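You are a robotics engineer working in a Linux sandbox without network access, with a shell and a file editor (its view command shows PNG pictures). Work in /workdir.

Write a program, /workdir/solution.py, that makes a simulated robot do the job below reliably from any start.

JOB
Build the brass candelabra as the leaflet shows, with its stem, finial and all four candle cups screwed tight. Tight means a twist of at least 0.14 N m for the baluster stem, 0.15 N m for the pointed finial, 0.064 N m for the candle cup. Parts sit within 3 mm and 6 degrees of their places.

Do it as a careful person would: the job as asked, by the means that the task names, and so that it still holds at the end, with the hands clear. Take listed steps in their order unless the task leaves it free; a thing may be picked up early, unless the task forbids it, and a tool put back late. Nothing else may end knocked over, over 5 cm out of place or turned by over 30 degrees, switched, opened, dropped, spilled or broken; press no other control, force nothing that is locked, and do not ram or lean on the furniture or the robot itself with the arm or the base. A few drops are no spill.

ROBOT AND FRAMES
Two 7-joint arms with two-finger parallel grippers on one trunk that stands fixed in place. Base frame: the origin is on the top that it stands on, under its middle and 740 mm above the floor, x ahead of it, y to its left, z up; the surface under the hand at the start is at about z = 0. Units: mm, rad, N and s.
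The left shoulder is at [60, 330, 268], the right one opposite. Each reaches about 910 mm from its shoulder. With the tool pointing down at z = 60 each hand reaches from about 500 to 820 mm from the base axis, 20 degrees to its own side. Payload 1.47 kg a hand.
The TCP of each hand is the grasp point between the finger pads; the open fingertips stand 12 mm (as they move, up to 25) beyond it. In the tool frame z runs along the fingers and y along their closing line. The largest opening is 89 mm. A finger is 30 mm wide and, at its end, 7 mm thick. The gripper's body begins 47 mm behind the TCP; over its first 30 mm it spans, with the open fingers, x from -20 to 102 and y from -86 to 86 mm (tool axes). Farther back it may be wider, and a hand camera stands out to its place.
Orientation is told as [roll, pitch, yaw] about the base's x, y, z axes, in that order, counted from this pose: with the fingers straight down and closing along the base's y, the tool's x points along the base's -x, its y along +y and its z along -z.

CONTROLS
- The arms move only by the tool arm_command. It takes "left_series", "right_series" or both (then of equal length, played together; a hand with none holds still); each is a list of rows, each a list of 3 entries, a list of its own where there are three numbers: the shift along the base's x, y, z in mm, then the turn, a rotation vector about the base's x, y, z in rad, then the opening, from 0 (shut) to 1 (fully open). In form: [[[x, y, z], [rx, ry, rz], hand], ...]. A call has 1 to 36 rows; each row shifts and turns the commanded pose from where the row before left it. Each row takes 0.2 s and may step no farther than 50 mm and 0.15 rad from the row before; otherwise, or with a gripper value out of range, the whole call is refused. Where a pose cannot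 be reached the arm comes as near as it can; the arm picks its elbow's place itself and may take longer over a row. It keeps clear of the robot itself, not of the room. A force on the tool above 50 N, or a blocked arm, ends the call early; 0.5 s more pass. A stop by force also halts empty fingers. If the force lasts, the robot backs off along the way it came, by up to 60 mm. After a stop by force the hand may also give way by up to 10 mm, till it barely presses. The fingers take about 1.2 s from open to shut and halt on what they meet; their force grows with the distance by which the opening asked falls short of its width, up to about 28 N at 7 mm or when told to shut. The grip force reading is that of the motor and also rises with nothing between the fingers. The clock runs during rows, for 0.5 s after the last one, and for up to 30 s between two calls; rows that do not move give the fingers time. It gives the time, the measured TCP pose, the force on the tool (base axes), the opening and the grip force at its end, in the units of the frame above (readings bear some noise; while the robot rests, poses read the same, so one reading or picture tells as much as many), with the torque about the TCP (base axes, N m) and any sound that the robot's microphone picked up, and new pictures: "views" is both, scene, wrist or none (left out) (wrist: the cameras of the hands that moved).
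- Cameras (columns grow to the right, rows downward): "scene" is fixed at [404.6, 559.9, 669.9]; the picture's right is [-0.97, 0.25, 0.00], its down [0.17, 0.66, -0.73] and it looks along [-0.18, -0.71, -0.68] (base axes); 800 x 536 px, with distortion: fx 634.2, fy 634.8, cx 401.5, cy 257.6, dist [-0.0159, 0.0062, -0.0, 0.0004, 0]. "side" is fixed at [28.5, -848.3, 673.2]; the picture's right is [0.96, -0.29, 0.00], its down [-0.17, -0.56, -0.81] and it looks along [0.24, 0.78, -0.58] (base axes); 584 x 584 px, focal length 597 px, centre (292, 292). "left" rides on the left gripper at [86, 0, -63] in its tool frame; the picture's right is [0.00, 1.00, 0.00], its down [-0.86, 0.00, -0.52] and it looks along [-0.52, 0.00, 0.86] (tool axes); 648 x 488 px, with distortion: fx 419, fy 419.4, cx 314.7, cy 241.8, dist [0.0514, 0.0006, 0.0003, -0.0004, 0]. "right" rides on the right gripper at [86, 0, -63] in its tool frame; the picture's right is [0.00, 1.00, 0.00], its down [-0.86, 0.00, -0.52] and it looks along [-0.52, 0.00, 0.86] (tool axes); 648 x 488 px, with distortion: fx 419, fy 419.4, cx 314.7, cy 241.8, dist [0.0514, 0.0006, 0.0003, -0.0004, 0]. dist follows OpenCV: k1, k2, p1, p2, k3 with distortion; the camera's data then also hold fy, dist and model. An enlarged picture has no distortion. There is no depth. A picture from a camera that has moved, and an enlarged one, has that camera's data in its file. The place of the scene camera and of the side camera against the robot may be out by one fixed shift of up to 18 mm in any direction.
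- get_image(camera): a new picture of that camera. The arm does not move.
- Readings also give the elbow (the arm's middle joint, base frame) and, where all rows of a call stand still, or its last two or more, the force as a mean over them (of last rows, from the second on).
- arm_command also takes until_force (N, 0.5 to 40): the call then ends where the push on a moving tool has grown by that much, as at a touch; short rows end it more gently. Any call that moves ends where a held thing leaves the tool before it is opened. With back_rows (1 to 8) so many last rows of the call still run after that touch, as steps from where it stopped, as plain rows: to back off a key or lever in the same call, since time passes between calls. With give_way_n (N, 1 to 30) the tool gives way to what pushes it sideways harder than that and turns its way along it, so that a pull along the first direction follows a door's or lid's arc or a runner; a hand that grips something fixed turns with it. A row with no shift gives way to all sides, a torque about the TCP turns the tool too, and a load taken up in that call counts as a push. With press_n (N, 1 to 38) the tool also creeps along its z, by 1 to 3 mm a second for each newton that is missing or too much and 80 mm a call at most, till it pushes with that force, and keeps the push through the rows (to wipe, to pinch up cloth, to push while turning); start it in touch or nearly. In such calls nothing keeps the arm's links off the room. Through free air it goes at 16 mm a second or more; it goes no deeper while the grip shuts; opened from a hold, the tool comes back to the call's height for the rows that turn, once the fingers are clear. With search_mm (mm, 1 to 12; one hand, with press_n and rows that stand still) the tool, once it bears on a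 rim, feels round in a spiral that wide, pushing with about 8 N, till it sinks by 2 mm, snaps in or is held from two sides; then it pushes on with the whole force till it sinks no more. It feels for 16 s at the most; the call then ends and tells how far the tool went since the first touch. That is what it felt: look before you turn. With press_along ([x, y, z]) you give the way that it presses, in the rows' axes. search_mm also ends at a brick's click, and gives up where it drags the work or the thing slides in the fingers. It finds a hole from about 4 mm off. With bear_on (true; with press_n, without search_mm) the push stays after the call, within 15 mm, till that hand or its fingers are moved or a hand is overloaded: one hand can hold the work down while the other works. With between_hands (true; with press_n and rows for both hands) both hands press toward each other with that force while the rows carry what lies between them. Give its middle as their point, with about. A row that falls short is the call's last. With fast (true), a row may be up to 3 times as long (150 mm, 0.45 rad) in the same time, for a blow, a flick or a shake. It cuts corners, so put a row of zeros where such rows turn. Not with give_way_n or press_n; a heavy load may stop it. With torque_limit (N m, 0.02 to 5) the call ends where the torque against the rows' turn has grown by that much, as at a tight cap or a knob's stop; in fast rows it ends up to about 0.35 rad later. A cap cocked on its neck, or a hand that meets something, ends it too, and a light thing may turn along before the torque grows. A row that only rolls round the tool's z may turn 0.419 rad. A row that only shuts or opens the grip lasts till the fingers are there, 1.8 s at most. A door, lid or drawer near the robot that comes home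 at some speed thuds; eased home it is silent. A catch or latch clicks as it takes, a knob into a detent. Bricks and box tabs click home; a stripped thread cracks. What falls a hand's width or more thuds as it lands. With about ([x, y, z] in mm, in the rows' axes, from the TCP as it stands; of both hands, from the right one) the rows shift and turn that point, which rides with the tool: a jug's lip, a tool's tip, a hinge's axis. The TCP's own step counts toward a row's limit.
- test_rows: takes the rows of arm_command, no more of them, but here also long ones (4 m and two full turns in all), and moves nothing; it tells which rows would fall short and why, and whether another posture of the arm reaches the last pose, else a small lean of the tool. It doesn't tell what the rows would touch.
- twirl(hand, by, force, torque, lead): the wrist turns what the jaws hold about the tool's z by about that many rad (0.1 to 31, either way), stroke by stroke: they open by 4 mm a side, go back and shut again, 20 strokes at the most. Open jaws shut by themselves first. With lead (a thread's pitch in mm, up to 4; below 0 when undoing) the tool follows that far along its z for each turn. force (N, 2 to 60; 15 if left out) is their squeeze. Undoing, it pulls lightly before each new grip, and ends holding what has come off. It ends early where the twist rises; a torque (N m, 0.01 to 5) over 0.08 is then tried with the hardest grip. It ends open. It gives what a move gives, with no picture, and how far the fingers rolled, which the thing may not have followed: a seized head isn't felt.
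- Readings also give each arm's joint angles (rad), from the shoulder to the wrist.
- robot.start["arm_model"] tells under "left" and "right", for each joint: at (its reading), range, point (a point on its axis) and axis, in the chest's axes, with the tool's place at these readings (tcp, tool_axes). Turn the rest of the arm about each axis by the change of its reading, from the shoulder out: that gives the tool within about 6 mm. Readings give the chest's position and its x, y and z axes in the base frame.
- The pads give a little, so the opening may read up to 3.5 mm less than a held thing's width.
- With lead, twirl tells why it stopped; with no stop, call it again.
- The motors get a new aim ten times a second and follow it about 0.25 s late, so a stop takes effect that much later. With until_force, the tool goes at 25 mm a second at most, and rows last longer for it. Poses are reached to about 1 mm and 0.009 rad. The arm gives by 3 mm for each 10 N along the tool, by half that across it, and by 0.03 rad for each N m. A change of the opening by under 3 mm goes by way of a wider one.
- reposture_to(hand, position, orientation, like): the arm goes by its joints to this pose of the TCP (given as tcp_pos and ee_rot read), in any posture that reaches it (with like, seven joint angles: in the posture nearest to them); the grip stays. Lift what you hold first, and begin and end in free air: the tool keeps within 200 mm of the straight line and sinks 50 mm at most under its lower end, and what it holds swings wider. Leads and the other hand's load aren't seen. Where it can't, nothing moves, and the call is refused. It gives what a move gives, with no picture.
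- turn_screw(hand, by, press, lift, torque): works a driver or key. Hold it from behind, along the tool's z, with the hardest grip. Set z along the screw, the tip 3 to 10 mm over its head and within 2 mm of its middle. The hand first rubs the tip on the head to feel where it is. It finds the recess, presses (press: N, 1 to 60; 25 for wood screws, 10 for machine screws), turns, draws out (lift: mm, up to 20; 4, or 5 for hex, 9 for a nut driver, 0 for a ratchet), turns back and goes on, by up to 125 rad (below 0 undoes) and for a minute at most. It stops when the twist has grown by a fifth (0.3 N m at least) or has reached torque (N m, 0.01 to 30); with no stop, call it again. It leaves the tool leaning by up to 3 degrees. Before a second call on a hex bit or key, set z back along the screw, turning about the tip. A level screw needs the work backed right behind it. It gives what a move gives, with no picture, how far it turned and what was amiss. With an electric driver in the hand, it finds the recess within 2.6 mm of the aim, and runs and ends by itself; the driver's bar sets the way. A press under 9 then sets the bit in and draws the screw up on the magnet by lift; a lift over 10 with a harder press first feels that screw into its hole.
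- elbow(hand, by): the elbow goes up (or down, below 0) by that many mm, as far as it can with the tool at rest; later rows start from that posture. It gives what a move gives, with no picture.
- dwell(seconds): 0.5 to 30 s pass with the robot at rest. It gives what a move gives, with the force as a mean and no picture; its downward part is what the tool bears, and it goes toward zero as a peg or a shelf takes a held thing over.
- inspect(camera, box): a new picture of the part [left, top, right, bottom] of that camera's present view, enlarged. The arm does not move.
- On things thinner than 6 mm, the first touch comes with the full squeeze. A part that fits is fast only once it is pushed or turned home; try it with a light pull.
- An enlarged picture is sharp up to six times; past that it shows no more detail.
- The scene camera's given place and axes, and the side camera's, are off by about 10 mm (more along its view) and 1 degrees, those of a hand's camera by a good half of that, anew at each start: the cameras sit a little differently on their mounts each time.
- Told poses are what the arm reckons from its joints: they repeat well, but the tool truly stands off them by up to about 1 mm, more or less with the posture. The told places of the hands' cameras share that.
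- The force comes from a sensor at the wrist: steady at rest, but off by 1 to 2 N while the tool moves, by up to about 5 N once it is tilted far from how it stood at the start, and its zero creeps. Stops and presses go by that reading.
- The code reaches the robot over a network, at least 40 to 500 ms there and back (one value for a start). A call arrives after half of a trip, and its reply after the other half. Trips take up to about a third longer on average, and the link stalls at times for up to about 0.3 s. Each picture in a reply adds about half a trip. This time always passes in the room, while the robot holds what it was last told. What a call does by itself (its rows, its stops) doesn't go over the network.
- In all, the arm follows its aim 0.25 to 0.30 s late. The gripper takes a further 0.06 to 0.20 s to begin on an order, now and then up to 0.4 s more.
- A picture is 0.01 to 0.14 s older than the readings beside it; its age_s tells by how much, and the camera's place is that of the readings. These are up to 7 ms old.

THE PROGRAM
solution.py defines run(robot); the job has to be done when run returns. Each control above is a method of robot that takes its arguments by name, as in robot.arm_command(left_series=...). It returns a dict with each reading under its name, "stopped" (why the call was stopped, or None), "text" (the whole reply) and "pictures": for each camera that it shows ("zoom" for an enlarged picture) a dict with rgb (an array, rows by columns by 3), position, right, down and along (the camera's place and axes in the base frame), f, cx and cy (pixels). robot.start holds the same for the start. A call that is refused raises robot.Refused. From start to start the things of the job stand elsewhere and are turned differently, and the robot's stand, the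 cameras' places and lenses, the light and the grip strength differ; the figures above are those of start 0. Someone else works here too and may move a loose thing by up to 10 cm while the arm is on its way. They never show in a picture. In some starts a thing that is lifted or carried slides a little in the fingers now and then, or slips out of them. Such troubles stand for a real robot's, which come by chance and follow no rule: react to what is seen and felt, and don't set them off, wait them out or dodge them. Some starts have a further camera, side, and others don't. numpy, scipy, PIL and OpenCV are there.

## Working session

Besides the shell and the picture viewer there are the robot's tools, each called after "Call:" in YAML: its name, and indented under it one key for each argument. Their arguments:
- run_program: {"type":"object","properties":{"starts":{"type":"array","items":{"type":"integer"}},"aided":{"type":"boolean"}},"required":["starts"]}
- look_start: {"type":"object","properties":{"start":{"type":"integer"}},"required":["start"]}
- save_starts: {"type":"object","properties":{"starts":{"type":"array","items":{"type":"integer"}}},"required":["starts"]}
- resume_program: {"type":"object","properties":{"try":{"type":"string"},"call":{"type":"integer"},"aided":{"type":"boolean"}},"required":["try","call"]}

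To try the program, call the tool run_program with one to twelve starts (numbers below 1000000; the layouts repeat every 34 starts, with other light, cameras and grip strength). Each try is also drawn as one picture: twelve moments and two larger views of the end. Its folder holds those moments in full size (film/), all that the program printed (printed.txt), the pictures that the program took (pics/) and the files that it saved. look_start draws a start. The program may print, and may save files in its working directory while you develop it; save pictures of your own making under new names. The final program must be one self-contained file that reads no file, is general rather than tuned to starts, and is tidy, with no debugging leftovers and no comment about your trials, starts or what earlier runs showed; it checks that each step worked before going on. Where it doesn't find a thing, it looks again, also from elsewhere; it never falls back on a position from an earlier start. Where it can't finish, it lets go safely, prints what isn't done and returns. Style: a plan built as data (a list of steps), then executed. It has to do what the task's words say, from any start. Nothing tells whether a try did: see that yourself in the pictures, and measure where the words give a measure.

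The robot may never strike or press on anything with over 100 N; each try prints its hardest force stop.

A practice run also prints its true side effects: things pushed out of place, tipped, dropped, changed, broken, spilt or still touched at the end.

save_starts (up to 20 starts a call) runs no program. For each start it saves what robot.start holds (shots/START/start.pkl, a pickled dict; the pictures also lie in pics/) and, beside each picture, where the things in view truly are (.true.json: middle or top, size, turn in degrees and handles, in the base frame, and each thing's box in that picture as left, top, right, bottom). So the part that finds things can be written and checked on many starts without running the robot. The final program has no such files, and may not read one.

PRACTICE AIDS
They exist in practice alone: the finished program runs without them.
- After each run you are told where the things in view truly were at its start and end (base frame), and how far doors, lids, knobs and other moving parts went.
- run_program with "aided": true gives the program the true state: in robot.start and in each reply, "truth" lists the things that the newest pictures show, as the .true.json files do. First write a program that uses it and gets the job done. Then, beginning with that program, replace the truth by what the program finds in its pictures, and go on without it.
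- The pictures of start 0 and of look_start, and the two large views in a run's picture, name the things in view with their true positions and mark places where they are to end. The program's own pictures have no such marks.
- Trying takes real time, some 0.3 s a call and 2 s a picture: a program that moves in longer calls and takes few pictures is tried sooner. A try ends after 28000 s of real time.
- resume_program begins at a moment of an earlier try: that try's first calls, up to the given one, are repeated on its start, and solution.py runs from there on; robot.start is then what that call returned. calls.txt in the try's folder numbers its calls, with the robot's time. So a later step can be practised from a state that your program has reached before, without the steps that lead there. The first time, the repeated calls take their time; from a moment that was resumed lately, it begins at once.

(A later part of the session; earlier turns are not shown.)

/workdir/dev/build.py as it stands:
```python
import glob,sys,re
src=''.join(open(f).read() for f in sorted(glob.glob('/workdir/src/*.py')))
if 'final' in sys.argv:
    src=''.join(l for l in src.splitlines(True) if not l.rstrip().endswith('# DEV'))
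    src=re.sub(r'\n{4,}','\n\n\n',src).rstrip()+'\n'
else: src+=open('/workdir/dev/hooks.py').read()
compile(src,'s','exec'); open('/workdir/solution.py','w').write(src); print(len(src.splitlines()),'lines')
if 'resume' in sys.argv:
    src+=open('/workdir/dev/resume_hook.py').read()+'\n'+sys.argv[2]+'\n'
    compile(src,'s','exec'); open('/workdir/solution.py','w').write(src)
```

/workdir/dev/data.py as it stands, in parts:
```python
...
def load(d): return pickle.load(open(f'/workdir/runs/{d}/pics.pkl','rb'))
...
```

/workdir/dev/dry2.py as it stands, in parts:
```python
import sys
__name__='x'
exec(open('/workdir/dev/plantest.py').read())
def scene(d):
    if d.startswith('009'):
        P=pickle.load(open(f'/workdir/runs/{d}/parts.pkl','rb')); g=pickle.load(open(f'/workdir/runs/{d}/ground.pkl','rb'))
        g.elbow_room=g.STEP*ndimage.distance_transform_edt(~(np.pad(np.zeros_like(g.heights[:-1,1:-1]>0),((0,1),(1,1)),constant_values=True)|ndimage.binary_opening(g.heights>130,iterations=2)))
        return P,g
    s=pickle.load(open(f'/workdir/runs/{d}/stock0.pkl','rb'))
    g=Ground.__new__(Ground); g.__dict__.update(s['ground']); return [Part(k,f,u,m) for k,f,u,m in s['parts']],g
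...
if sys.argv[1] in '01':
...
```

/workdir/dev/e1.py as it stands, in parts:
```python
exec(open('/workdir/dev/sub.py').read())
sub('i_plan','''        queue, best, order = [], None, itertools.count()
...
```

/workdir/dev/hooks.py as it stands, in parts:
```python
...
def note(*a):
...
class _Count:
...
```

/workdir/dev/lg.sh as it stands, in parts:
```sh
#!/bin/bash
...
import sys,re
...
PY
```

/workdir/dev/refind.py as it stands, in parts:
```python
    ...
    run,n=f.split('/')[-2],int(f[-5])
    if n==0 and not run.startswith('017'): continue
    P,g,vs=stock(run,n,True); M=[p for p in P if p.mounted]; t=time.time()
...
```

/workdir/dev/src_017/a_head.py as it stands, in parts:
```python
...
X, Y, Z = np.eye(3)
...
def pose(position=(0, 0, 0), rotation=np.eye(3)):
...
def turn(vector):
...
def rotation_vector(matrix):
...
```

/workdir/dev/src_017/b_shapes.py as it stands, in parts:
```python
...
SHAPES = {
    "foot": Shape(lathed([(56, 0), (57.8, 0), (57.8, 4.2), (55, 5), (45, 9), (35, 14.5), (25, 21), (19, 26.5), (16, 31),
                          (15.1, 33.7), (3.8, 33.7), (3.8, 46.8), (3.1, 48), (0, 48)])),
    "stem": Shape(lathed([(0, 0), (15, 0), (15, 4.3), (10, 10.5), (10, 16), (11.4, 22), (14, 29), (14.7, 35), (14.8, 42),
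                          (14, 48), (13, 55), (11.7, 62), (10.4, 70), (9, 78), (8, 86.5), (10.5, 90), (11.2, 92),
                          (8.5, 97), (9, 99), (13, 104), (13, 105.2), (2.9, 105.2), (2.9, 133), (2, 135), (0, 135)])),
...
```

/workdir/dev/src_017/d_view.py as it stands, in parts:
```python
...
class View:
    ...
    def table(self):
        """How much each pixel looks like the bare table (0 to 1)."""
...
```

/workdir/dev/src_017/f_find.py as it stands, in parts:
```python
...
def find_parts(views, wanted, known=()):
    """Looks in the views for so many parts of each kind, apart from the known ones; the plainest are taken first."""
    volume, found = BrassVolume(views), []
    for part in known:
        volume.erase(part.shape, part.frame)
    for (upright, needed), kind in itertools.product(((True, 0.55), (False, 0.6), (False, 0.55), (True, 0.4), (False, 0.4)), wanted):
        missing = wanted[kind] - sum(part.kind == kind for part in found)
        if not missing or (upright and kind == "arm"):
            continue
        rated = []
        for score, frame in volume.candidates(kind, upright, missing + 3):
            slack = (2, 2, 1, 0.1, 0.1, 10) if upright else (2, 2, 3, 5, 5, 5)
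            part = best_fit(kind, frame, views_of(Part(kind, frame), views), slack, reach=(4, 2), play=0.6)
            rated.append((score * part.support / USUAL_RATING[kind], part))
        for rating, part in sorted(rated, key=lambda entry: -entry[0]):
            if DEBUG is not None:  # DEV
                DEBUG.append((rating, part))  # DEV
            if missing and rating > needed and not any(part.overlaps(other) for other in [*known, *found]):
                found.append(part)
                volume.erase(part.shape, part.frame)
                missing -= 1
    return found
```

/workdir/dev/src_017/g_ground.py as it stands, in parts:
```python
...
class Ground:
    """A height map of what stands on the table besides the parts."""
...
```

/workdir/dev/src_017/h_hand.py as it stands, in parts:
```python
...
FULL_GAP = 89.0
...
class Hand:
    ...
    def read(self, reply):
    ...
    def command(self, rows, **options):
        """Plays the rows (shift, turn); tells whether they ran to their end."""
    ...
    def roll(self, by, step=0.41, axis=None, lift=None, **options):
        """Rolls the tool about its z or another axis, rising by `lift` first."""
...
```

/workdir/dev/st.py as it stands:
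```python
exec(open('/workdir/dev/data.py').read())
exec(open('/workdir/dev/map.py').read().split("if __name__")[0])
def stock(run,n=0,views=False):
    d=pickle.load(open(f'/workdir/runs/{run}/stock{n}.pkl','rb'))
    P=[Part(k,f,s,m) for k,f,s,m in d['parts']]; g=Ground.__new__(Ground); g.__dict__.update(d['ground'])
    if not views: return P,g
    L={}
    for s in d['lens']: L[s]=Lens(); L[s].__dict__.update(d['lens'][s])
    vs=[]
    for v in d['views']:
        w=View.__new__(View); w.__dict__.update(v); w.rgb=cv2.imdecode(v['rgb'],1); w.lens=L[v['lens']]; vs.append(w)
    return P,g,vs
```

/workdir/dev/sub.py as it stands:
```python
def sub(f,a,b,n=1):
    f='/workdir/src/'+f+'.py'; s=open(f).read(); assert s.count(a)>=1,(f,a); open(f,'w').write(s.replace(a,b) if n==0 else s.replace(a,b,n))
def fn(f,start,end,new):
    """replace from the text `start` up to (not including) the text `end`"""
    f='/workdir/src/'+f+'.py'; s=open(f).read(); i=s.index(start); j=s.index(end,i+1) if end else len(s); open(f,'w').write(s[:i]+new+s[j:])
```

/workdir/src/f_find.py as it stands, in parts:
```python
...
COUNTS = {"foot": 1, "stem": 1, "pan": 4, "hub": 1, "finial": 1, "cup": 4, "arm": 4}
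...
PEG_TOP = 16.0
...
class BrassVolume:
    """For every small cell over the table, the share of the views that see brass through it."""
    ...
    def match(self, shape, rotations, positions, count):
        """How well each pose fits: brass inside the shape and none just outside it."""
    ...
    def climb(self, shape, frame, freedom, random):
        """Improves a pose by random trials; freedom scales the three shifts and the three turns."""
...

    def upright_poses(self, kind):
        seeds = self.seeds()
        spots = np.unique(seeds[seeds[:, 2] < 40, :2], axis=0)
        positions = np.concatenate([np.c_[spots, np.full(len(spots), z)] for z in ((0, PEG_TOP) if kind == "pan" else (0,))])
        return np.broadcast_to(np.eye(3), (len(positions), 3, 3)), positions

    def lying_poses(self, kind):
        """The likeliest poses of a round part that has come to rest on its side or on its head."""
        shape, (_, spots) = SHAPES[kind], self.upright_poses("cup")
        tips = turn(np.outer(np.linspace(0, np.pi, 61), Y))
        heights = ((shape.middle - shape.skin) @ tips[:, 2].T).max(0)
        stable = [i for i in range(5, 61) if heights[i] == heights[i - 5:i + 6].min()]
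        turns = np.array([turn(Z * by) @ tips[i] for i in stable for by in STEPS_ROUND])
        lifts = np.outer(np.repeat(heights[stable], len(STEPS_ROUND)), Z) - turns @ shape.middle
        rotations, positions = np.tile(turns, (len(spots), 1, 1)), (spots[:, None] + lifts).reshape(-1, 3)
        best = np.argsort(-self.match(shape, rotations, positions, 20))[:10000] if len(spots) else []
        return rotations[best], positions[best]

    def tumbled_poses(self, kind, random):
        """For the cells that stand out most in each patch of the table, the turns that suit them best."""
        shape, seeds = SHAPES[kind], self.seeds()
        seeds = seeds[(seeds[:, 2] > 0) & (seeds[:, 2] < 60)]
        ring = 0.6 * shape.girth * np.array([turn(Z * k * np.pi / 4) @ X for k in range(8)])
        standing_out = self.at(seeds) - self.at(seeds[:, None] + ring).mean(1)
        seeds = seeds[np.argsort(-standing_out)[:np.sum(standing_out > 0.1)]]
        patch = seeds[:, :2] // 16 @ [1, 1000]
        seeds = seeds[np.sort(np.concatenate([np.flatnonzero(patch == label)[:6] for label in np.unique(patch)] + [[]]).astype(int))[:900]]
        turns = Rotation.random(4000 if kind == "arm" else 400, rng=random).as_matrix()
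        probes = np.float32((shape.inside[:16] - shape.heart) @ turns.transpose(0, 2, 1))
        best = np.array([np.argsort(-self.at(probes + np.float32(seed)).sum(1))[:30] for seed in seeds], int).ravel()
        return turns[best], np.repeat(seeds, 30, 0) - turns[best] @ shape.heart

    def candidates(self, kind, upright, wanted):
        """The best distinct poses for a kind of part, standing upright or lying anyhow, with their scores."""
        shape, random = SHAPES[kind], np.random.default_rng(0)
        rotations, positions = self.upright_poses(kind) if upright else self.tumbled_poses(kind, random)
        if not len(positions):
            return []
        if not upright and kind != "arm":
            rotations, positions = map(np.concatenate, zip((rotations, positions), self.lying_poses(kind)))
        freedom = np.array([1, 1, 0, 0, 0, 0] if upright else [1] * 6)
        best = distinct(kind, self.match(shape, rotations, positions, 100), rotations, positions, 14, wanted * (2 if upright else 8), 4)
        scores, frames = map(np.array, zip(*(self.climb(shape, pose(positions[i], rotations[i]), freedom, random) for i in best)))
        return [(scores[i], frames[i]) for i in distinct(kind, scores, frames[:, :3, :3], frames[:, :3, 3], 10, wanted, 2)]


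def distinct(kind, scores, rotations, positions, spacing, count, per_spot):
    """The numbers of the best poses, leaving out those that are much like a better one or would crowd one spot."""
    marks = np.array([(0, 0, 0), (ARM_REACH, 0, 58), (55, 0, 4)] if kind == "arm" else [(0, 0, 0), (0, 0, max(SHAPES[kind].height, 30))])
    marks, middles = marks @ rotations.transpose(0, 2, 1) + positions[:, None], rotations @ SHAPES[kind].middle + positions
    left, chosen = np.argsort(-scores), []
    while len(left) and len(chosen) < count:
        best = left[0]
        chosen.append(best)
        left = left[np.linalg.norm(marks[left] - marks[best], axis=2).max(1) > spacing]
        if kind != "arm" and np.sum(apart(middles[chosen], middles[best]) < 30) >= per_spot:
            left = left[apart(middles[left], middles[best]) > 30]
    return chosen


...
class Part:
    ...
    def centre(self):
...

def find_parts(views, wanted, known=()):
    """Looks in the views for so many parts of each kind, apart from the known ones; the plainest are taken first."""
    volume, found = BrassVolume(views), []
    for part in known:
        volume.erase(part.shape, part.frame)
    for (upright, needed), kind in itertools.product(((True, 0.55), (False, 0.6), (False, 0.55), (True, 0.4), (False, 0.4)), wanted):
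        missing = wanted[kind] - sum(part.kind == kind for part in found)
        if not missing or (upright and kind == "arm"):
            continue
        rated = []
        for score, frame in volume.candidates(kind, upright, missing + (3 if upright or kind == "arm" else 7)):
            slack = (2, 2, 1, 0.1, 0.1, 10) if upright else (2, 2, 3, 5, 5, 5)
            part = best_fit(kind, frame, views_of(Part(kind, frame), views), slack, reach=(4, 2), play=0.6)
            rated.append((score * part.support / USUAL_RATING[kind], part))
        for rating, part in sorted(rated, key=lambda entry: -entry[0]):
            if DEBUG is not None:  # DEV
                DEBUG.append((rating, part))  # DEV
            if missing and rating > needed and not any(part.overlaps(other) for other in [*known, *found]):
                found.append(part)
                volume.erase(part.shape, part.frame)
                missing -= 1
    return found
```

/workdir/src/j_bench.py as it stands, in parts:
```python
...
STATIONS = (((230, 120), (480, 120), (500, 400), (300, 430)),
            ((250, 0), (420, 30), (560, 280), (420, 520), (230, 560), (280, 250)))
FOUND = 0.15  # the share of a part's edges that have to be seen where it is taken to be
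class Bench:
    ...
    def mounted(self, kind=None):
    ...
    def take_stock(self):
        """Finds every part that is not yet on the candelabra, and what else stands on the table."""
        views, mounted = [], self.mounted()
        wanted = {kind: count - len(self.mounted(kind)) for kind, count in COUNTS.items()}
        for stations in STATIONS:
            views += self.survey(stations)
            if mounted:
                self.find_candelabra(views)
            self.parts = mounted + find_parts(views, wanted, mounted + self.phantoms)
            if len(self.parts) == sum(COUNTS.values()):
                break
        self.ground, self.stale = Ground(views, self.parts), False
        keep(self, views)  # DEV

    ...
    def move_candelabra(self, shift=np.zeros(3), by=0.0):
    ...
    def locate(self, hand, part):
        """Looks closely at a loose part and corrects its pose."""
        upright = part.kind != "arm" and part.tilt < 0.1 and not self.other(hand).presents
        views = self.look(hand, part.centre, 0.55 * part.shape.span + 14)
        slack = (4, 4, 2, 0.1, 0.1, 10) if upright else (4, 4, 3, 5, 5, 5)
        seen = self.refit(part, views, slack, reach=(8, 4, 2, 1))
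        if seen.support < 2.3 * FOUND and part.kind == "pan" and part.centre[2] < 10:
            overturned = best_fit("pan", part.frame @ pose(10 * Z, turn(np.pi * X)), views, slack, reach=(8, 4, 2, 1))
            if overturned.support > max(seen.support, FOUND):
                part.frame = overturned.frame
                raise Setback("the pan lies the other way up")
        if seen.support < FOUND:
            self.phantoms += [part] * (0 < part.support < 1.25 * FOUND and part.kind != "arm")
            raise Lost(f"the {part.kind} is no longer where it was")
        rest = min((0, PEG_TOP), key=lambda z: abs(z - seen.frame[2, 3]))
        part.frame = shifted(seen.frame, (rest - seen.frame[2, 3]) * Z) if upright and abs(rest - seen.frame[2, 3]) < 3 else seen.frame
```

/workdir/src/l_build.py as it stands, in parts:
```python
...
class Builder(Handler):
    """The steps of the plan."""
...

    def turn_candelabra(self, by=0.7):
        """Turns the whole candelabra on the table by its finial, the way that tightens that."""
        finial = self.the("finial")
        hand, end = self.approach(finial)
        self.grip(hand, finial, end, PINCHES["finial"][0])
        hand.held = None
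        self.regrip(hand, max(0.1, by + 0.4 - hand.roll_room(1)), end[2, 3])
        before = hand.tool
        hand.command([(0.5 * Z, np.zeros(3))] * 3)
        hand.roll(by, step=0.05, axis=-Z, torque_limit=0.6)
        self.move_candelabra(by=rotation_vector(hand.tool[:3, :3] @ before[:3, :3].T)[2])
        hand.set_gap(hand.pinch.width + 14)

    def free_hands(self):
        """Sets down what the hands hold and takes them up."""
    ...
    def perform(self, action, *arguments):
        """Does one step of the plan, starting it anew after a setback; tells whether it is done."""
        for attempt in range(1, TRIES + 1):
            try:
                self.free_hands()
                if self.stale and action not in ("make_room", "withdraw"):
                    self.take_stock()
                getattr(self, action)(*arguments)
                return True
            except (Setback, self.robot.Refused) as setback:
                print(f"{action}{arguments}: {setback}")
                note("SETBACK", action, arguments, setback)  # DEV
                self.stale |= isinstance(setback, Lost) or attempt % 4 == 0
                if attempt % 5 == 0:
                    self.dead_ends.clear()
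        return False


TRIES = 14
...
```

```bash
cd /workdir && cat > dev/e2.py <<'E'
exec(open('/workdir/dev/sub.py').read())
fn('f_find','    def lying_poses(self, kind):','    def tumbled_poses','''    def lying_poses(self, kind):
        """The likeliest poses of a part that has come to rest on its side or on its head."""
        shape, spots = SHAPES[kind], self.spots()
        tips = turn(np.outer(np.linspace(-2, 2, 61), X) if kind == "arm" else np.outer(np.linspace(0, np.pi, 61), Y))
        heights = ((shape.middle - shape.skin) @ tips[:, 2].T).max(0)
        stable = [tips[i] for i in range(5, 61) if heights[i] == heights[i - 5:i + 6].min() and tips[i, 2, 2] < 0.9]
        turns = np.array([turn(Z * by) @ tip for tip in stable for by in np.arange(36) * np.pi / 18])
        shifts = -np.c_[(turns @ shape.heart)[:, :2], (shape.skin @ turns[:, 2].T).min(0)]
        rotations, positions = np.tile(turns, (len(spots), 1, 1)), (spots[:, None] + shifts).reshape(-1, 3)
        best = np.argsort(-self.match(shape, rotations, positions, 20))[:10000]
        return rotations[best], positions[best]

''')
fn('f_find','    def upright_poses(self, kind):','    def lying_poses','''    def spots(self):
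        """The places on the table that have brass just above them."""
        seeds = self.seeds()
        return np.unique(np.r_[seeds[seeds[:, 2] < 40], [self.LOW]] * [1, 1, 0], axis=0)

    def upright_poses(self, kind):
        positions = np.concatenate([self.spots() + z * Z for z in ((0, PEG_TOP) if kind == "pan" else (0,))])
        return np.broadcast_to(np.eye(3), (len(positions), 3, 3)), positions

''')
sub('f_find','''        rotations, positions = self.upright_poses(kind) if upright else self.tumbled_poses(kind, random)
        if not len(positions):
            return []
        if not upright and kind != "arm":
            rotations, positions = map(np.concatenate, zip((rotations, positions), self.lying_poses(kind)))
''','''        poses = [self.upright_poses(kind)] if upright else [self.tumbled_poses(kind, random), self.lying_poses(kind)]
        rotations, positions = map(np.concatenate, zip(*poses))
''')
sub('f_find','def find_parts(views, wanted, known=()):','def find_parts(views, wanted, known=(), least=0.4):')
sub('f_find','(True, 0.4), (False, 0.4))','(True, least), (False, least))')
sub('j_bench','''        for stations in STATIONS:
''','''        for stations, least in zip(STATIONS, (0.4, 0.3)):
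''')
sub('j_bench','mounted + self.phantoms)','mounted + self.phantoms, least)')
sub('j_bench','''            self.phantoms += [part] * (0 < part.support < 1.25 * FOUND and part.kind != "arm")
''','''            if part.support < 1.25 * FOUND:
                self.phantoms.append(part)
''')
sub('l_build','''                    self.dead_ends.clear()
''','''                    self.dead_ends.clear()
                    self.phantoms.clear()
''')
E
python3 dev/e2.py; python3 dev/build.py; python3 dev/t_arm.py; cat > /tmp/e.py <<'E'
exec(open('/workdir/dev/st.py').read())
V=BrassVolume.__new__(BrassVolume); V.cells=np.zeros((360,580,78),np.uint8)
for k in COUNTS:
    r,p=V.lying_poses(k); print(k,len(r),sorted(set(np.degrees(np.arccos(r[:,2,2])).round())),len(V.candidates(k,False,4)),len(V.candidates(k,True,4)))
E
python3 /tmp/e.py
```

```text
2150 lines
012_start103 16 12 [(0.68, (400.0, 201.0, 8.0), 1.41, 0.22)]
  old pose scores 0.42529335618019104 8
012_start110 15 17 [(0.39, (213.0, 368.0, 11.0), 1.33, 0.16)]
  old pose scores 0.3437332808971405 8
014_start145 15 17 [(0.37, (167.0, 211.0, 12.0), 1.32, 0.15)]
  old pose scores 0.33637332916259766 7
foot 36 [np.float64(141.0)] 2 1
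stem 36 [np.float64(90.0)] 2 1
pan 36 [np.float64(nan), np.float64(180.0), np.float64(nan), np.float64(nan)] 1 2
hub 72 [np.float64(nan), np.float64(180.0), np.float64(nan), np.float64(nan), np.float64(90.0)] 2 1
finial 36 [np.float64(87.0)] 2 1
cup 72 [np.float64(87.0), np.float64(nan), np.float64(nan), np.float64(nan), np.float64(180.0)] 2 1
arm 72 [np.float64(84.0)] 4 1/tmp/e.py:4: RuntimeWarning: invalid value encountered in arccos
  r,p=V.lying_poses(k); print(k,len(r),sorted(set(np.degrees(np.arccos(r[:,2,2])).round())),len(V.candidates(k,False,4)),len(V.candidates(k,True,4)))
```

```bash
cd /workdir && cp dev/resume_hook.py dev/resume_hook_arms.py && cat > dev/resume_hook.py <<'E'

# ---- resume harness
def restore(b,run,n):
    d=pickle.load(open(f'/workdir/runs/{run}/stock{n}.pkl','rb'))
    b.parts=[Part(k,f,s,m,m,m) for k,f,s,m in d['parts']]; b.ground=Ground.__new__(Ground); b.ground.__dict__.update(d['ground']); b.stale=True; b.surveys=1
    for h in b.hands: h.lens.__dict__.update(d['lens'][h.side]); h.opening=float(h.gap)/FULL_GAP
    b.site=b.mounted('foot')[0].centre[:2]
def run(robot):
    r=_Count(robot); s0=pickle.load(open(f'/workdir/shots/{int(RUN.split("start")[1])%34}/start.pkl','rb'))
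    r.start=dict(robot.start); r.start.setdefault('arm_model',s0['arm_model']); r.start['pictures']=s0['pictures']
    b=Builder(r); restore(b,RUN,STOCK); globals().update(TRIES=6)
    try:
        for step in STEPS:
            note("STEP",step); print(step,b.perform(*step))
    except Exception: note(traceback.format_exc()); raise
E
python3 dev/build.py resume "RUN,STOCK,STEPS='017_start78',1,[('mount','cup',4),('withdraw',)]"; sed -n 1046,1051p runs/017_start78/calls.txt | cut -c1-150
```

```text
2150 lines
1046 1744.2 s inspect
1047 1746.0 s arm_command
1048 1746.2 s inspect
1049 1747.4 s arm_command
1050 1751.0 s reposture_to
1051 1751.2 s test_rows
```

Call:
resume_program:
  try: "017_start78"
  call: 1048

```text
start 78: the program ran to its end; ended at 2762 s after 579 calls; force stops 0; side effects: none; picture: runs/018_start78/film.png
truly, at the start (base frame, mm): candelabra foot middle [234.0, 281.0, 24.0], turned 161.0 degrees; arm hub middle [427.0, 287.0, 9.0], turned 17.0 degrees; scroll arm middle [117.0, 562.0, 28.0], turned 36.0 degrees; drip pan middle [204.0, 101.0, 21.0], turned -82.0 degrees; scroll arm middle [125.0, 439.0, 28.0], turned -30.0 degrees; drip pan middle [215.0, 21.0, 21.0], turned -82.0 degrees; scroll arm middle [378.0, 278.0, 12.0], turned -59.0 degrees; drip pan middle [283.0, 111.0, 21.0], turned -82.0 degrees; scroll arm middle [284.0, 477.0, 36.0], turned -18.0 degrees; drip pan middle [294.0, 32.0, 21.0], turned -82.0 degrees; baluster stem middle [462.0, 548.0, 68.0], turned 24.0 degrees; pointed finial middle [471.0, 197.0, 34.0], turned 40.0 degrees; candle cup middle [446.0, 83.0, 21.0], turned 179.0 degrees; candle cup middle [358.0, 43.0, 21.0], turned 175.0 degrees; candle cup middle [509.0, 38.0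, 21.0], turned -152.0 degrees; candle cup middle [594.0, 47.0, 21.0], turned 87.0 degrees
truly, at the end (base frame, mm): candelabra foot middle [236.0, 280.0, 24.0], turned 151.0 degrees; arm hub middle [237.0, 280.0, 148.0], turned -109.0 degrees; scroll arm middle [183.0, 299.0, 167.0], turned 161.0 degrees; drip pan middle [206.0, 194.0, 189.0], turned -51.0 degrees; scroll arm middle [256.0, 334.0, 167.0], turned 71.0 degrees; drip pan middle [151.0, 310.0, 189.0], turned 25.0 degrees; scroll arm middle [291.0, 261.0, 167.0], turned -19.0 degrees; drip pan middle [324.0, 249.0, 189.0], turned -139.0 degrees; scroll arm middle [218.0, 226.0, 167.0], turned -109.0 degrees; drip pan middle [267.0, 365.0, 189.0], turned -156.0 degrees; baluster stem middle [236.0, 280.0, 102.0], turned 30.0 degrees; pointed finial middle [236.0, 280.0, 191.0], turned 125.0 degrees; candle cup middle [267.0, 367.0, 206.0], turned -73.0 degrees; candle cup middle [324.0, 249.0, 206.0], turned -31.0 degrees; candle cup middle [206.0, 193.0, 206.0], turned 60.0 degrees; candle cup middle [594.0, 47.0, 21.0], turned 87.0 degrees
mount('cup', 4): no seat of a cup was in reach, so the candelabra has been turned
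mount('cup', 4): no seat of a cup was in reach, so the candelabra has been turned
mount('cup', 4): no seat of a cup was in reach, so the candelabra has been turned
mount('cup', 4): no seat of a cup was in reach, so the candelabra has been turned
mount('cup', 4): no seat of a cup was in reach, so the candelabra has been turned
mount('cup', 4): no seat of a cup was in reach, so the candelabra has been turned
('mount', 'cup', 4) False
('withdraw',) True
```

```bash
cd /workdir; dev/lg.sh 018_start78 70 110 r | sed 's/\(left\|right\) joints allow.*\]//' | cut -c1-210 | tail -32; grep -h TWIST runs/017_start78/log.txt | head -12 | cut -c1-80
```

```text
1856 c77 FIT 1 foot at [236.19 279.78 0.07] moved [0.04 -0.22 -0.2] [0.01 0.03 0.] support 0.38
1856 c77 STOCK 16 [('cup', [594, 47, 21], 0, 0.27)]
1885 c78  . r [49.4 -689.8 559.9] [0. -0. 1.54] F [-0.1 0.7 0.2] T [-0.14 -0.01 0.03] g 88.8 q7 0.01
1888 c79  . l [236.1 280.0 330.0] [0. 0. -0.79] F [-0.4 0.0 -1.1] T [-0.01 -0.05 -0.04] g 88.8 q7 2.63
1890 c81  . l [236.5 279.8 279.1] [-0. -0. -0.79] F [-0.4 0.0 -1.0] T [-0.01 -0.06 -0.03] g 37.5 q7 2.63 
1892 c83  . l [236.6 280.0 279.3] [0. -0. -2.34] F [-0.3 -0.2 -1.3] T [0.02 -0.04 -0.05] g 37.5 q7 1.47 
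1894 c85  . l [236.2 279.9 279.0] [0. -0.01 -0.78] F [-0.3 0.0 -1.1] T [-0.01 -0.04 -0.04] g 37.5 q7 2.63 
1894 c86 FIT 2 finial at [235.89 279.98 156.01] moved [-0.2 0.35 -0.44] [-0.22 0.02 0.36] support 0.2
1894 c86 FIT 3 finial at [235.92 280.06 156.26] moved [-0.18 0.46 -6.09] [-0.26 0.01 0.42] support 0.2
1894 c86 FIT 4 finial at [235.93 280.11 156.48] moved [-0.17 0.51 -11.77] [-0.28 0.01 0.39] support 0.2
1894 c86 SEAT finial [-0.21 0.22 -0.44] 0.2 0.2
1897 c87  . l [235.7 279.3 247.3] [0. 0. -0.79] F [-0.3 -0.1 -1.2] T [0.02 -0.05 -0.03] g 37.5 q7 2.62 
1899 c88  . l [236.0 280.1 211.3] [-0.01 -0. -0.79] F [-0.6 0.0 -1.0] T [-0.02 -0.08 -0.03] g 37.5 q7 2.62 
1900 c89  . l [235.9 280.1 212.5] [-0. 0.01 -0.79] F [-0.5 0.1 -1.2] T [-0.02 -0.08 -0.04] g 37.5 q7 2.62 
1902 c90  . l [235.9 280.2 212.4] [-0. 0.01 -0.79] F [-0.5 0.3 -1.2] T [-0.03 -0.08 -0.04] g 23.7 q7 2.62 
1903 c91  . l [235.9 280.1 212.4] [-0. 0.01 -0.79] F [-0.4 0.3 -1.1] T [-0.06 -0.06 -0.04] g 33.6 q7 2.62 
1904 c92  . l [236.0 280.0 213.4] [0. 0.01 -0.68] F [-0.3 0.0 -1.0] T [-0.01 -0.04 -0.05] g 33.6 q7 2.7 
1906 c93  . l [236.1 280.1 213.5] [0. 0.01 -0.68] F [-0.1 0.6 -0.9] T [-0.02 -0.07 -0.04] g 23.7 q7 2.7 
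1907 c94  . l [236.1 280.1 213.5] [0. 0.01 -0.68] F [0.3 0.5 -0.9] T [-0.01 -0.04 -0.03] g 23.7 q7 2.7 
1908 c95  . l [236.0 280.1 213.5] [-0. 0.01 -0.68] F [0.2 0.1 -3.4] T [-0.03 -0.1 -0.04] g 23.7 q7 2.7 
1913 c96  . l [236.0 280.8 214.2] [-0. 0. -1.38] F [-0.2 0.4 -4.2] T [0.0 -0.08 0.11] g 23.7 q7 2.17 
1914 c97  . l [236.0 280.1 214.3] [-0. 0. -1.39] F [-0.6 0.0 -1.2] T [-0.01 -0.08 -0.03] g 37.5 q7 2.16 
1914 c97 SETBACK mount ('cup', 4) no seat of a cup was in reach, so the candelabra has been turned
1916 c98  . l [235.8 279.9 330.9] [-0. 0. -1.39] F [-0.3 0.1 -1.2] T [-0.02 -0.05 -0.04] g 37.5 q7 2.16 
1918 c99  . l [235.8 280.0 330.7] [-0. 0. -1.39] F [-0.3 0.2 -1.3] T [-0.03 -0.04 -0.04] g 88.8 q7 2.16 
1923 c100  . l [229.6 119.7 319.7] [0. 0. 0.14] F [-0.4 0.0 -1.1] T [-0.01 -0.05 -0.04] g 88.8 q7 -2.1
1924 c101  . l [229.6 119.8 319.6] [0. 0. 0.14] F [-0.2 -0.4 -1.1] T [0.04 -0.02 -0.04] g 88.8 q7 -2.1 
1927 c103  . l [230.0 120.1 320.0] [-0. -0. 1.72] F [-0.5 -0.1 -1.3] T [0.02 -0.05 -0.03] g 88.8 q7 -0.76 
1929 c105  . l [230.3 120.2 320.0] [-0.01 0. -2.99] F [-0.6 0.2 -1.0] T [-0.03 -0.08 -0.04] g 88.8 q7 0.55 
1931 c107  . l [230.3 120.0 319.8] [0.01 0.01 -1.43] F [-0.3 0.0 -1.1] T [-0.02 -0.04 -0.05] g 88.8 q7 1.8 
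1936 c109  . l [480.2 119.9 320.0] [0. 0. 0.57] F [-0.3 0.1 -0.9] T [-0.02 -0.04 -0.02] g 88.8 q7 -2.11
1937 c110  . l [480.0 119.7 320.3] [0. 0. 0.57] F [-0.3 0.0 -1.0] T [0.0 -0.05 -0.03] g 88.8 q7 -2.11 
[260s c139 r544] TWIST 0.16 [-3.9  0.8  6.9]
[262s c140 r547] TWIST 0.16 [-3.7  0.6  6.6]
[263s c141 r551] TWIST 0.16 [-4.   0.5  6.8]
[264s c142 r554] TWIST 0.21 [-4.1  0.5  6.8]
[265s c143 r557] TWIST 0.2 [-4.1  0.7  7.1]
[267s c144 r559] TWIST 0.16 [-4.3  1.4  7. ]
[268s c145 r562] TWIST 0.21 [-4.2  1.1  6.9]
[269s c146 r564] TWIST 0.23 [-4.4  0.6  7.1]
[271s c147 r566] TWIST 0.22 [-4.2  0.9  6.7]
[272s c148 r569] TWIST 0.23 [-1.2  2.4  5.8]
[526s c290 r1069] TWIST 0.18 [-2.9  1.1  6.3]
[528s c291 r1071] TWIST 0.21 [-3.2  0.   6.4]
```

```bash
cd /workdir && cat > dev/twist.py <<'E'
import re,glob,sys,numpy as np
for f in sorted(glob.glob(f'/workdir/runs/{sys.argv[1]}*/log.txt')):
    out=[]; 
    for l in open(f):
        m=re.search(r"STEP \('mount', '(stem|finial|cup)'",l)
        if m: out.append([m.group(1),[]])
        m=re.search(r'TWIST (\S+)',l)
        if m and out: out[-1][1].append(float(m.group(1)))
    print(f.split('/')[-2],' | '.join(f"{k[0]} n{len(t)} "+' '.join(f'{x*100:.0f}' for x in t[-(6 if k!='cup' else 2):])+f' max{max(t)*100:.0f}' for k,t in out if t))
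E
python3 dev/twist.py 017; python3 dev/twist.py 014; grep -E " c(96|97) " runs/018_start78/log.txt | head -3 | cut -c1-300;  grep -B2 "SETBACK" runs/018_start78/log.txt | grep "g 2[0-9]" | cut -c1-130; tail -1 runs/018_start78/log.txt | cut -c1-30; uptime; ps aux --sort=-%cpu | head -4 | cut -c1-150
```

```text
017_start101 s n6 11 17 19 20 22 21 max22 | f n8 18 19 20 22 25 30 max30 | c n3 11 11 max11 | c n2 11 11 max11 | c n4 12 12 max12 | c n2 13 13 max13
017_start62 s n4 22 24 20 25 max25 | f n10 21 19 20 27 25 24 max27 | c n2 11 13 max13 | c n3 11 12 max12 | c n4 11 12 max12 | c n2 11 12 max12
017_start68 s n14 12 10 19 22 21 22 max22 | f n38 18 19 23 24 24 22 max24 | c n9 11 12 max12 | c n3 11 13 max13 | c n3 11 12 max12 | c n4 11 11 max11
017_start75 s n4 21 22 21 19 max22 | f n15 18 19 21 22 22 22 max22 | c n2 11 12 max12 | c n2 13 12 max13 | c n4 12 12 max12 | c n5 23 21 max23
017_start78 s n10 20 16 21 23 22 23 max23 | f n14 22 19 22 22 20 25 max25 | c n5 11 11 max11 | c n2 11 14 max14 | c n2 14 13 max14
017_start85 s n3 16 24 25 max25 | f n15 15 19 21 23 24 25 max25 | c n7 12 12 max12 | c n5 12 12 max12 | c n4 11 12 max12 | c n2 12 13 max13
014_start140 s n9 16 11 18 22 24 24 max24 | f n9 18 18 21 20 23 24 max24 | c n4 12 11 max12 | c n2 13 11 max13 | c n2 11 11 max11 | c n2 13 13 max13
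014_start144 s n6 18 13 10 22 26 24 max26 | f n80 21 21 18 17 14 14 max22 | c n6 12 12 max12 | c n16 14 14 max14 | c n14 16 15 max16 | c n17 14 13 max14
014_start145 s n7 15 17 19 20 22 25 max25 | f n14 16 14 20 20 22 21 max22 | c n5 12 24 max24 | c n7 12 13 max13 | c n7 12 13 max13 | c n4 11 12 max12
014_start146 s n7 16 14 16 23 24 24 max24 | f n20 11 16 16 21 21 21 max21 | c n5 11 12 max12 | c n6 11 11 max11 | c n4 11 11 max11 | c n10 26 26 max26
014_start157 s n9 18 14 10 23 24 24 max24 | f n20 14 11 20 20 22 21 max23 | c n8 14 13 max14 | c n5 13 12 max13 | c n5 13 13 max13 | c n7 11 12 max12
014_start159 s n4 19 19 20 22 max22 | f n12 18 19 20 22 23 24 max24 | c n3 11 12 max12 | c n3 11 12 max12 | c n10 11 22 max22 | c n5 12 12 max12
[1913s c96 r3480]   . l [236.0, 280.8, 214.2] [-0.    0.   -1.38] F [-0.2, 0.4, -4.2] T [0.0, -0.08, 0.11] g 23.7 q [ 0.44 -1.14 -0.13  2.86 -0.11  1.42  2.17] left joints allow a turn about the tool's z of: [6.283, -1.396]
[1914s c97 r3484]   . l [236.0, 280.1, 214.3] [-0.    0.   -1.39] F [-0.6, 0.0, -1.2] T [-0.01, -0.08, -0.03] g 37.5 q [ 0.44 -1.14 -0.13  2.86 -0.11  1.42  2.16] left joints allow a turn about the tool's z of: [6.283, -1.396]
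[1914s c97 r3484] SETBACK mount ('cup', 4) no seat of a cup was in reach, so the candelabra has been turned
[1913s c96 r3480]   . l [236.0, 280.8, 214.2] [-0.    0.   -1.38] F [-0.2, 0.4, -4.2] T [0.0, -0.08, 0.11] g 23.7 q [ 0.44 -1.14 -
[2084s c192 r3968]   . l [236.0, 279.5, 213.5] [ 0.   -0.   -1.38] F [0.1, -0.2, -4.5] T [0.0, -0.11, 0.06] g 23.7 q [ 0.44 -1.15 
[2253s c288 r4410]   . l [236.1, 280.3, 213.6] [-0.01 -0.   -1.38] F [0.1, 0.7, -3.9] T [-0.05, -0.04, 0.13] g 23.7 q [ 0.44 -1.14
[2421s c384 r4862]   . l [235.8, 280.3, 214.0] [-0.    0.   -1.38] F [-0.4, 0.1, -3.6] T [-0.01, -0.06, 0.14] g 23.7 q [ 0.43 -1.1
[2589s c480 r5316]   . l [235.8, 280.4, 213.9] [ 0.   -0.   -1.38] F [2.2, 4.0, -4.0] T [0.03, -0.11, 0.07] g 23.7 q [ 0.44 -1.15 
[2755s c576 r5794]   . l [236.0, 280.0, 213.6] [-0.01 -0.   -1.38] F [-0.6, 0.0, -0.8] T [-0.03, -0.05, 0.13] g 23.7 q [ 0.44 -1.1
[2762s c579 r5814]   . l [48.7
 08:08:12 up 14:10,  0 users,  load average: 0.06, 0.06, 0.01
USER       PID %CPU %MEM    VSZ   RSS TTY      STAT START   TIME COMMAND
root         1  0.3  0.3  67064 14076 ?        S<Ll Dec23   3:22 /process_api --firecracker-init --addr 0.0.0.0:2024 --max-ws-buffer-size 32768 --bloc
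root      8241  0.2  0.0      0     0 ?        I    07:20   0:06 [kdamond.0]
```

```bash
cd /workdir && cat > dev/e3.py <<'E'
exec(open('/workdir/dev/sub.py').read())
sub('l_build','def turn_candelabra(self, by=0.7):','def turn_candelabra(self, by=0.7, lift=9):')
sub('l_build','"""Turns the whole candelabra on the table by its finial, the way that tightens that."""','"""Turns the whole candelabra by its finial, the way that tightens that, taking some of its weight off the table."""')
sub('l_build','''        hand.command([(0.5 * Z, np.zeros(3))] * 3)
        hand.roll(by, step=0.05, axis=-Z, torque_limit=0.6)
''','''        hand.command([Hand.STILL] * 5 + [(np.zeros(3), -Z * by / 14)] * 14, press_n=lift, press_along=Z.tolist())
''')
E
python3 dev/e3.py; cp dev/resume_hook.py dev/resume_hook_steps.py; cat >> dev/resume_hook.py <<'E'
def run(robot):
    r=_Count(robot); s0=pickle.load(open(f'/workdir/shots/{int(RUN.split("start")[1])%34}/start.pkl','rb'))
    r.start=dict(robot.start); r.start.setdefault('arm_model',s0['arm_model']); r.start['pictures']=s0['pictures']
    b=Builder(r); restore(b,RUN,STOCK); b.hands[1].way_out=[]
    for L in STEPS:
        try:
            b.free_hands(); b.turn_candelabra(lift=L)
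        except Setback as e: print(e)
        T=robot.get_image(camera='scene')['truth']
        print(L,[(t['name'][-6:],np.round(t['centre']).tolist(),round(t['yaw'])) for t in T if t['name'][-3:] in('oot','hub','ial','tem')])
E
python3 dev/build.py resume "RUN,STOCK,STEPS='017_start78',1,[7,10,13]"; head -c 600 shots/0/pics/000_scene.true.json
```

```text
2149 lines
{"time_s": 0.0, "things": [{"name": "candelabra foot", "centre": [248.0, -24.0, 24.0], "size": [116.0, 116.0, 48.0], "yaw": -70.0, "tilt": 0, "foot_top_z": [0.0, 48.0], "box": [356, 283, 435, 344]}, {"name": "arm hub", "centre": [110.0, 70.0, 9.0], "size": [55.0, 55.0, 18.0], "yaw": -174.0, "tilt": 0, "foot_top_z": [0.0, 18.0], "box": [487, 322, 529, 359]}, {"name": "scroll arm", "centre": [321.0, 180.0, 34.0], "size": [88.0, 20.0, 60.0], "yaw": -48.0, "tilt": 10, "foot_top_z": [-3.0, 71.0], "box": [349, 398, 412, 461]}, {"name": "drip pan", "centre": [166.0, -240.0, 21.0], "size": [48.0, 48.0
```

Call:
resume_program:
  try: "017_start78"
  call: 1048
  aided: true

```text
start 78: the program ran to its end; ended at 1834 s after 61 calls; force stops 0; side effects: none; picture: runs/019_start78/film.png
truly, at the start (base frame, mm): candelabra foot middle [234.0, 281.0, 24.0], turned 161.0 degrees; arm hub middle [427.0, 287.0, 9.0], turned 17.0 degrees; scroll arm middle [117.0, 562.0, 28.0], turned 36.0 degrees; drip pan middle [204.0, 101.0, 21.0], turned -82.0 degrees; scroll arm middle [125.0, 439.0, 28.0], turned -30.0 degrees; drip pan middle [215.0, 21.0, 21.0], turned -82.0 degrees; scroll arm middle [378.0, 278.0, 12.0], turned -59.0 degrees; drip pan middle [283.0, 111.0, 21.0], turned -82.0 degrees; scroll arm middle [284.0, 477.0, 36.0], turned -18.0 degrees; drip pan middle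 [294.0, 32.0, 21.0], turned -82.0 degrees; baluster stem middle [462.0, 548.0, 68.0], turned 24.0 degrees; pointed finial middle [471.0, 197.0, 34.0], turned 40.0 degrees; candle cup middle [446.0, 83.0, 21.0], turned 179.0 degrees; candle cup middle [358.0, 43.0, 21.0], turned 175.0 degrees; candle cup middle [509.0, 38.0, 21.0], turned -152.0 degrees; candle cup middle [594.0, 47.0, 21.0], turned 87.0 degrees
truly, at the end (base frame, mm): candelabra foot middle [236.0, 280.0, 24.0], turned 126.0 degrees; arm hub middle [236.0, 280.0, 148.0], turned -134.0 degrees; scroll arm middle [195.0, 320.0, 167.0], turned 136.0 degrees; drip pan middle [173.0, 214.0, 189.0], turned -75.0 degrees; scroll arm middle [276.0, 321.0, 167.0], turned 46.0 degrees; drip pan middle [171.0, 343.0, 189.0], turned 0.0 degrees; scroll arm middle [278.0, 240.0, 167.0], turned -44.0 degrees; drip pan middle [302.0, 215.0, 189.0], turned -164.0 degrees; scroll arm middle [197.0, 238.0, 167.0], turned -134.0 degrees; drip pan middle [299.0, 345.0, 189.0], turned 179.0 degrees; baluster stem middle [236.0, 280.0, 102.0], turned 5.0 degrees; pointed finial middle [236.0, 280.0, 191.0], turned 105.0 degrees; candle cup middle [300.0, 346.0, 206.0], turned -97.0 degrees; candle cup middle [303.0, 216.0, 206.0], turned -56.0 degrees; candle cup middle [172.0, 213.0, 206.0], turned 35.0 degrees; candle cup middle [594.0, 47.0, 21.0], turned 87.0 degrees
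7 [('a foot', [236.0, 280.0, 24.0], 151), ('rm hub', [237.0, 280.0, 148.0], -109), ('r stem', [236.0, 280.0, 102.0], 30), ('finial', [236.0, 280.0, 191.0], 131)]
10 [('a foot', [236.0, 280.0, 24.0], 146), ('rm hub', [236.0, 280.0, 148.0], -114), ('r stem', [236.0, 280.0, 102.0], 25), ('finial', [236.0, 280.0, 191.0], 125)]
13 [('a foot', [236.0, 280.0, 24.0], 126), ('rm hub', [236.0, 280.0, 148.0], -134), ('r stem', [236.0, 280.0, 102.0], 5), ('finial', [236.0, 280.0, 191.0], 105)]
```

```bash
cd /workdir; dev/lg.sh 019_start78 0 110 r | sed 's/\(left\|right\) joints allow.*\]//' | grep -A1 -B1 "F \[[^ ]* [^ ]* -\([4-9]\|1[0-9]\)" | cut -c1-210
```

```text
1771 c18  . l [236.2 279.6 213.4] [0. 0.01 -0.69] F [0.0 0.8 -1.1] T [-0.02 -0.06 -0.03] g 23.7 q7 2.7 
1776 c19  . l [236.1 280.4 214.7] [0. 0.01 -1.38] F [-1.0 0.4 -5.3] T [-0.02 -0.06 0.22] g 23.7 q7 2.15 
1777 c20  . l [236.4 280.3 216.6] [0. 0.01 -1.39] F [-0.5 0.1 -1.1] T [-0.02 -0.08 -0.04] g 37.5 q7 2.14 
--
1798 c37  . l [235.4 280.1 213.2] [0.01 0. -0.69] F [0.3 1.2 -1.0] T [-0.06 -0.04 -0.05] g 23.1 q7 2.7 
1803 c38  . l [235.7 280.1 215.4] [0. 0. -1.38] F [0.0 0.4 -9.8] T [-0.04 -0.04 0.18] g 23.7 q7 2.15 
1805 c39  . l [235.8 280.1 215.4] [0. 0. -1.38] F [-0.3 0.4 -1.0] T [-0.07 -0.04 -0.03] g 37.5 q7 2.14 
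--
1826 c56  . l [235.5 279.9 212.5] [0. 0. -0.68] F [-0.1 -0.1 -1.0] T [-0.01 -0.02 -0.04] g 23.7 q7 2.7 
1831 c57  . l [236.1 280.1 214.3] [-0.01 0. -1.38] F [0.4 0.2 -12.4] T [-0.02 -0.05 0.1] g 23.7 q7 2.14 
1833 c58  . l [236.2 280.1 214.3] [-0.01 0. -1.38] F [-0.1 0.0 -1.2] T [-0.01 -0.01 -0.05] g 37.5 q7 2.14 
```

```bash
cd /workdir && cat > dev/e4.py <<'E'
exec(open('/workdir/dev/sub.py').read())
sub('l_build','def turn_candelabra(self, by=0.7, lift=9):','def turn_candelabra(self, by=0.7):')
sub('l_build','''        before = hand.tool
        hand.command([Hand.STILL] * 5 + [(np.zeros(3), -Z * by / 14)] * 14, press_n=lift, press_along=Z.tolist())
        self.move_candelabra(by=rotation_vector(hand.tool[:3, :3] @ before[:3, :3].T)[2])
''','''        hand.command([Hand.STILL] * 12 + [(np.zeros(3), -Z * by / 14)] * 14, press_n=14, press_along=Z.tolist())
        self.move_candelabra(by=-by / 2)  # the pads may have slipped; the next survey tells the rest
''')
E
python3 dev/e4.py; python3 dev/build.py; sed -i "s/if n==0 and not run.startswith('017'): continue/if n or run.startswith('012'): continue/" dev/refind.py; (python3 dev/refind.py 0 > /tmp/a0 2>&1 & python3 dev/refind.py 1 > /tmp/a1 2>&1; wait); sort /tmp/a0 /tmp/a1 | cut -c1-250; (THR=12 python3 dev/dry2.py 0 017_start78 017_start62 017_start68 014_start145 > /tmp/d0 2>&1 & THR=12 python3 dev/dry2.py 1 017_start75 017_start85 017_start101 014_start157 > /tmp/d1 2>&1; wait); cat /tmp/d0 /tmp/d1 | cut -c1-170 | tail -50
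```

```text
2148 lines
014_start140 0 16 16 30 gone [] new [] lying [] min 0.19
014_start144 0 16 16 29 gone [] new [] lying [] min 0.2
014_start145 0 16 15 27 gone [('arm', [167.0, 211.0, 8.0], 1.43, 0.19)] new [] lying [] min 0.21
014_start146 0 16 16 25 gone [] new [] lying [] min 0.23
014_start157 0 16 16 33 gone [] new [] lying [] min 0.21
014_start159 0 16 16 29 gone [('arm', [164.0, 254.0, 8.0], 1.44, 0.22)] new [('arm', [164.0, 254.0, 12.0], 1.31, 0.16)] lying [] min 0.16
015_start157 0 16 16 21 gone [] new [] lying [] min 0.2
016_start157 0 16 16 24 gone [] new [] lying [] min 0.18
017_start101 0 16 16 23 gone [] new [] lying [] min 0.22
017_start62 0 16 16 22 gone [] new [] lying [] min 0.2
017_start68 0 16 16 23 gone [] new [] lying [] min 0.19
017_start75 0 16 15 22 gone [('arm', [338.0, -85.0, 18.0], 1.24, 0.22)] new [] lying [] min 0.22
017_start78 0 16 16 22 gone [] new [] lying [] min 0.23
017_start85 0 16 16 28 gone [] new [] lying [] min 0.21
018_start78 0 16 16 19 gone [] new [] lying [] min 0.25
017_start78
   SITE [234.44 280.4   24.05] 9.446487 [428. 412.] 3.6702797
   25 s
017_start62
   SITE [307.53 197.81  24.02] 2.3603554 [307.53 197.81] 2.3603554
   14 s
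017_start68
   SITE [247.26 -24.64  24.05] 4.4161253 [260.   4.] 2.6678538
   11 s
014_start145
   SITE [140.61  32.56  24.12] 12.0 [344.  40.] 3.5176153
   21 s
017_start75
   SITE [146.57  68.05  24.11] 11.825312 [260.  64.] 2.06751
   19 s
017_start85
   SITE [322.    45.93  24.05] 3.0 [356.  64.] 1.6925076
   12 s
017_start101
   SITE [187.99 -67.68  24.07] 7.641865 [248. -68.] 3.120872
   23 s
014_start157
   SITE [340.45 -54.88  24.05] 3.0 [284. -20.] 1.8317837
   16 s
```

```bash
cd /workdir && cat > dev/e5.py <<'E'
exec(open('/workdir/dev/sub.py').read())
fn('f_find','    def candidates(self','def distinct(','''    def best_of(self, kind, rotations, positions, freedom, tries, wanted):
        """Improves the best of some poses; gives the best distinct ones, with their scores."""
        shape, random = SHAPES[kind], np.random.default_rng(0)
        starts = distinct(kind, self.match(shape, rotations, positions, 100), rotations, positions, 14, tries * wanted, 4)
        if not starts:
            return []
        scores, frames = map(np.array, zip(*(self.climb(shape, pose(positions[i], rotations[i]), freedom, random) for i in starts)))
        return [(scores[i], frames[i]) for i in distinct(kind, scores, frames[:, :3, :3], frames[:, :3, 3], 10, wanted, 2)]

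    def candidates(self, kind, upright, wanted):
        """Likely poses for a kind of part, standing upright or lying anyhow, with their scores."""
        if upright:
            return self.best_of(kind, *self.upright_poses(kind), (1, 1, 0, 0, 0, 0), 2, wanted)
        return (self.best_of(kind, *self.tumbled_poses(kind), (1, 1, 1, 1, 1, 1), 8, wanted)
                + self.best_of(kind, *self.lying_poses(kind), (1, 1, 0, 0, 0, 1), 4, wanted))


''')
sub('f_find','def tumbled_poses(self, kind, random):','def tumbled_poses(self, kind):')
sub('f_find','else 400, rng=random)','else 400, rng=0)')
sub('f_find','missing + (3 if upright or kind == "arm" else 7)','missing + 3')
E
python3 dev/e5.py; python3 dev/build.py; sed -i "s/if n or run.startswith('012'): continue/if (n or run.startswith('012')) and (run[-3:],n) not in (('103',1),('110',1),('145',2),('t78',3),('t78',5)) or run[:3] in ('015','016','019'): continue/" dev/refind.py; (python3 dev/refind.py 0 > /tmp/a0 2>&1 & python3 dev/refind.py 1 > /tmp/a1 2>&1; wait); sort /tmp/a0 /tmp/a1 | cut -c1-250
```

```text
2154 lines
012_start103 1 16 16 21 gone [] new [] lying [] min 0.19
012_start110 1 16 15 27 gone [('arm', [213.0, 368.0, 8.0], 1.43, 0.2)] new [] lying [] min 0.26
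014_start140 0 16 16 33 gone [] new [] lying [] min 0.19
014_start144 0 16 16 34 gone [] new [] lying [] min 0.2
014_start145 0 16 15 29 gone [('arm', [167.0, 211.0, 8.0], 1.43, 0.19)] new [] lying [] min 0.21
014_start145 2 16 15 32 gone [('arm', [166.0, 211.0, 11.0], 1.34, 0.17)] new [] lying [] min 0.21
014_start146 0 16 16 23 gone [] new [] lying [] min 0.23
014_start157 0 16 16 34 gone [] new [] lying [] min 0.21
014_start159 0 16 16 26 gone [('arm', [164.0, 254.0, 8.0], 1.44, 0.22)] new [('arm', [164.0, 254.0, 11.0], 1.32, 0.16)] lying [] min 0.16
017_start101 0 16 16 24 gone [] new [] lying [] min 0.22
017_start62 0 16 16 22 gone [] new [] lying [] min 0.2
017_start68 0 16 16 25 gone [] new [] lying [] min 0.19
017_start75 0 16 16 24 gone [] new [] lying [] min 0.21
017_start78 0 16 16 24 gone [] new [] lying [] min 0.23
017_start78 3 16 16 18 gone [('cup', [567.0, -447.0, 33.0], 1.92, 0.16)] new [('cup', [403.0, -135.0, 14.0], 1.54, 0.25)] lying [('cup', [403.0, -135.0, 14.0], 1.54, 0.25)] min 0.25
017_start78 5 16 16 21 gone [('cup', [558.0, 216.0, 50.0], 2.69, 0.15)] new [('cup', [403.0, -135.0, 14.0], 1.55, 0.22)] lying [('cup', [403.0, -135.0, 14.0], 1.55, 0.22)] min 0.22
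017_start85 0 16 16 30 gone [] new [] lying [] min 0.21
018_start78 0 16 16 21 gone [] new [] lying [] min 0.25
018_start78 3 16 16 18 gone [] new [] lying [] min 0.25
018_start78 5 16 16 18 gone [] new [] lying [] min 0.25
```

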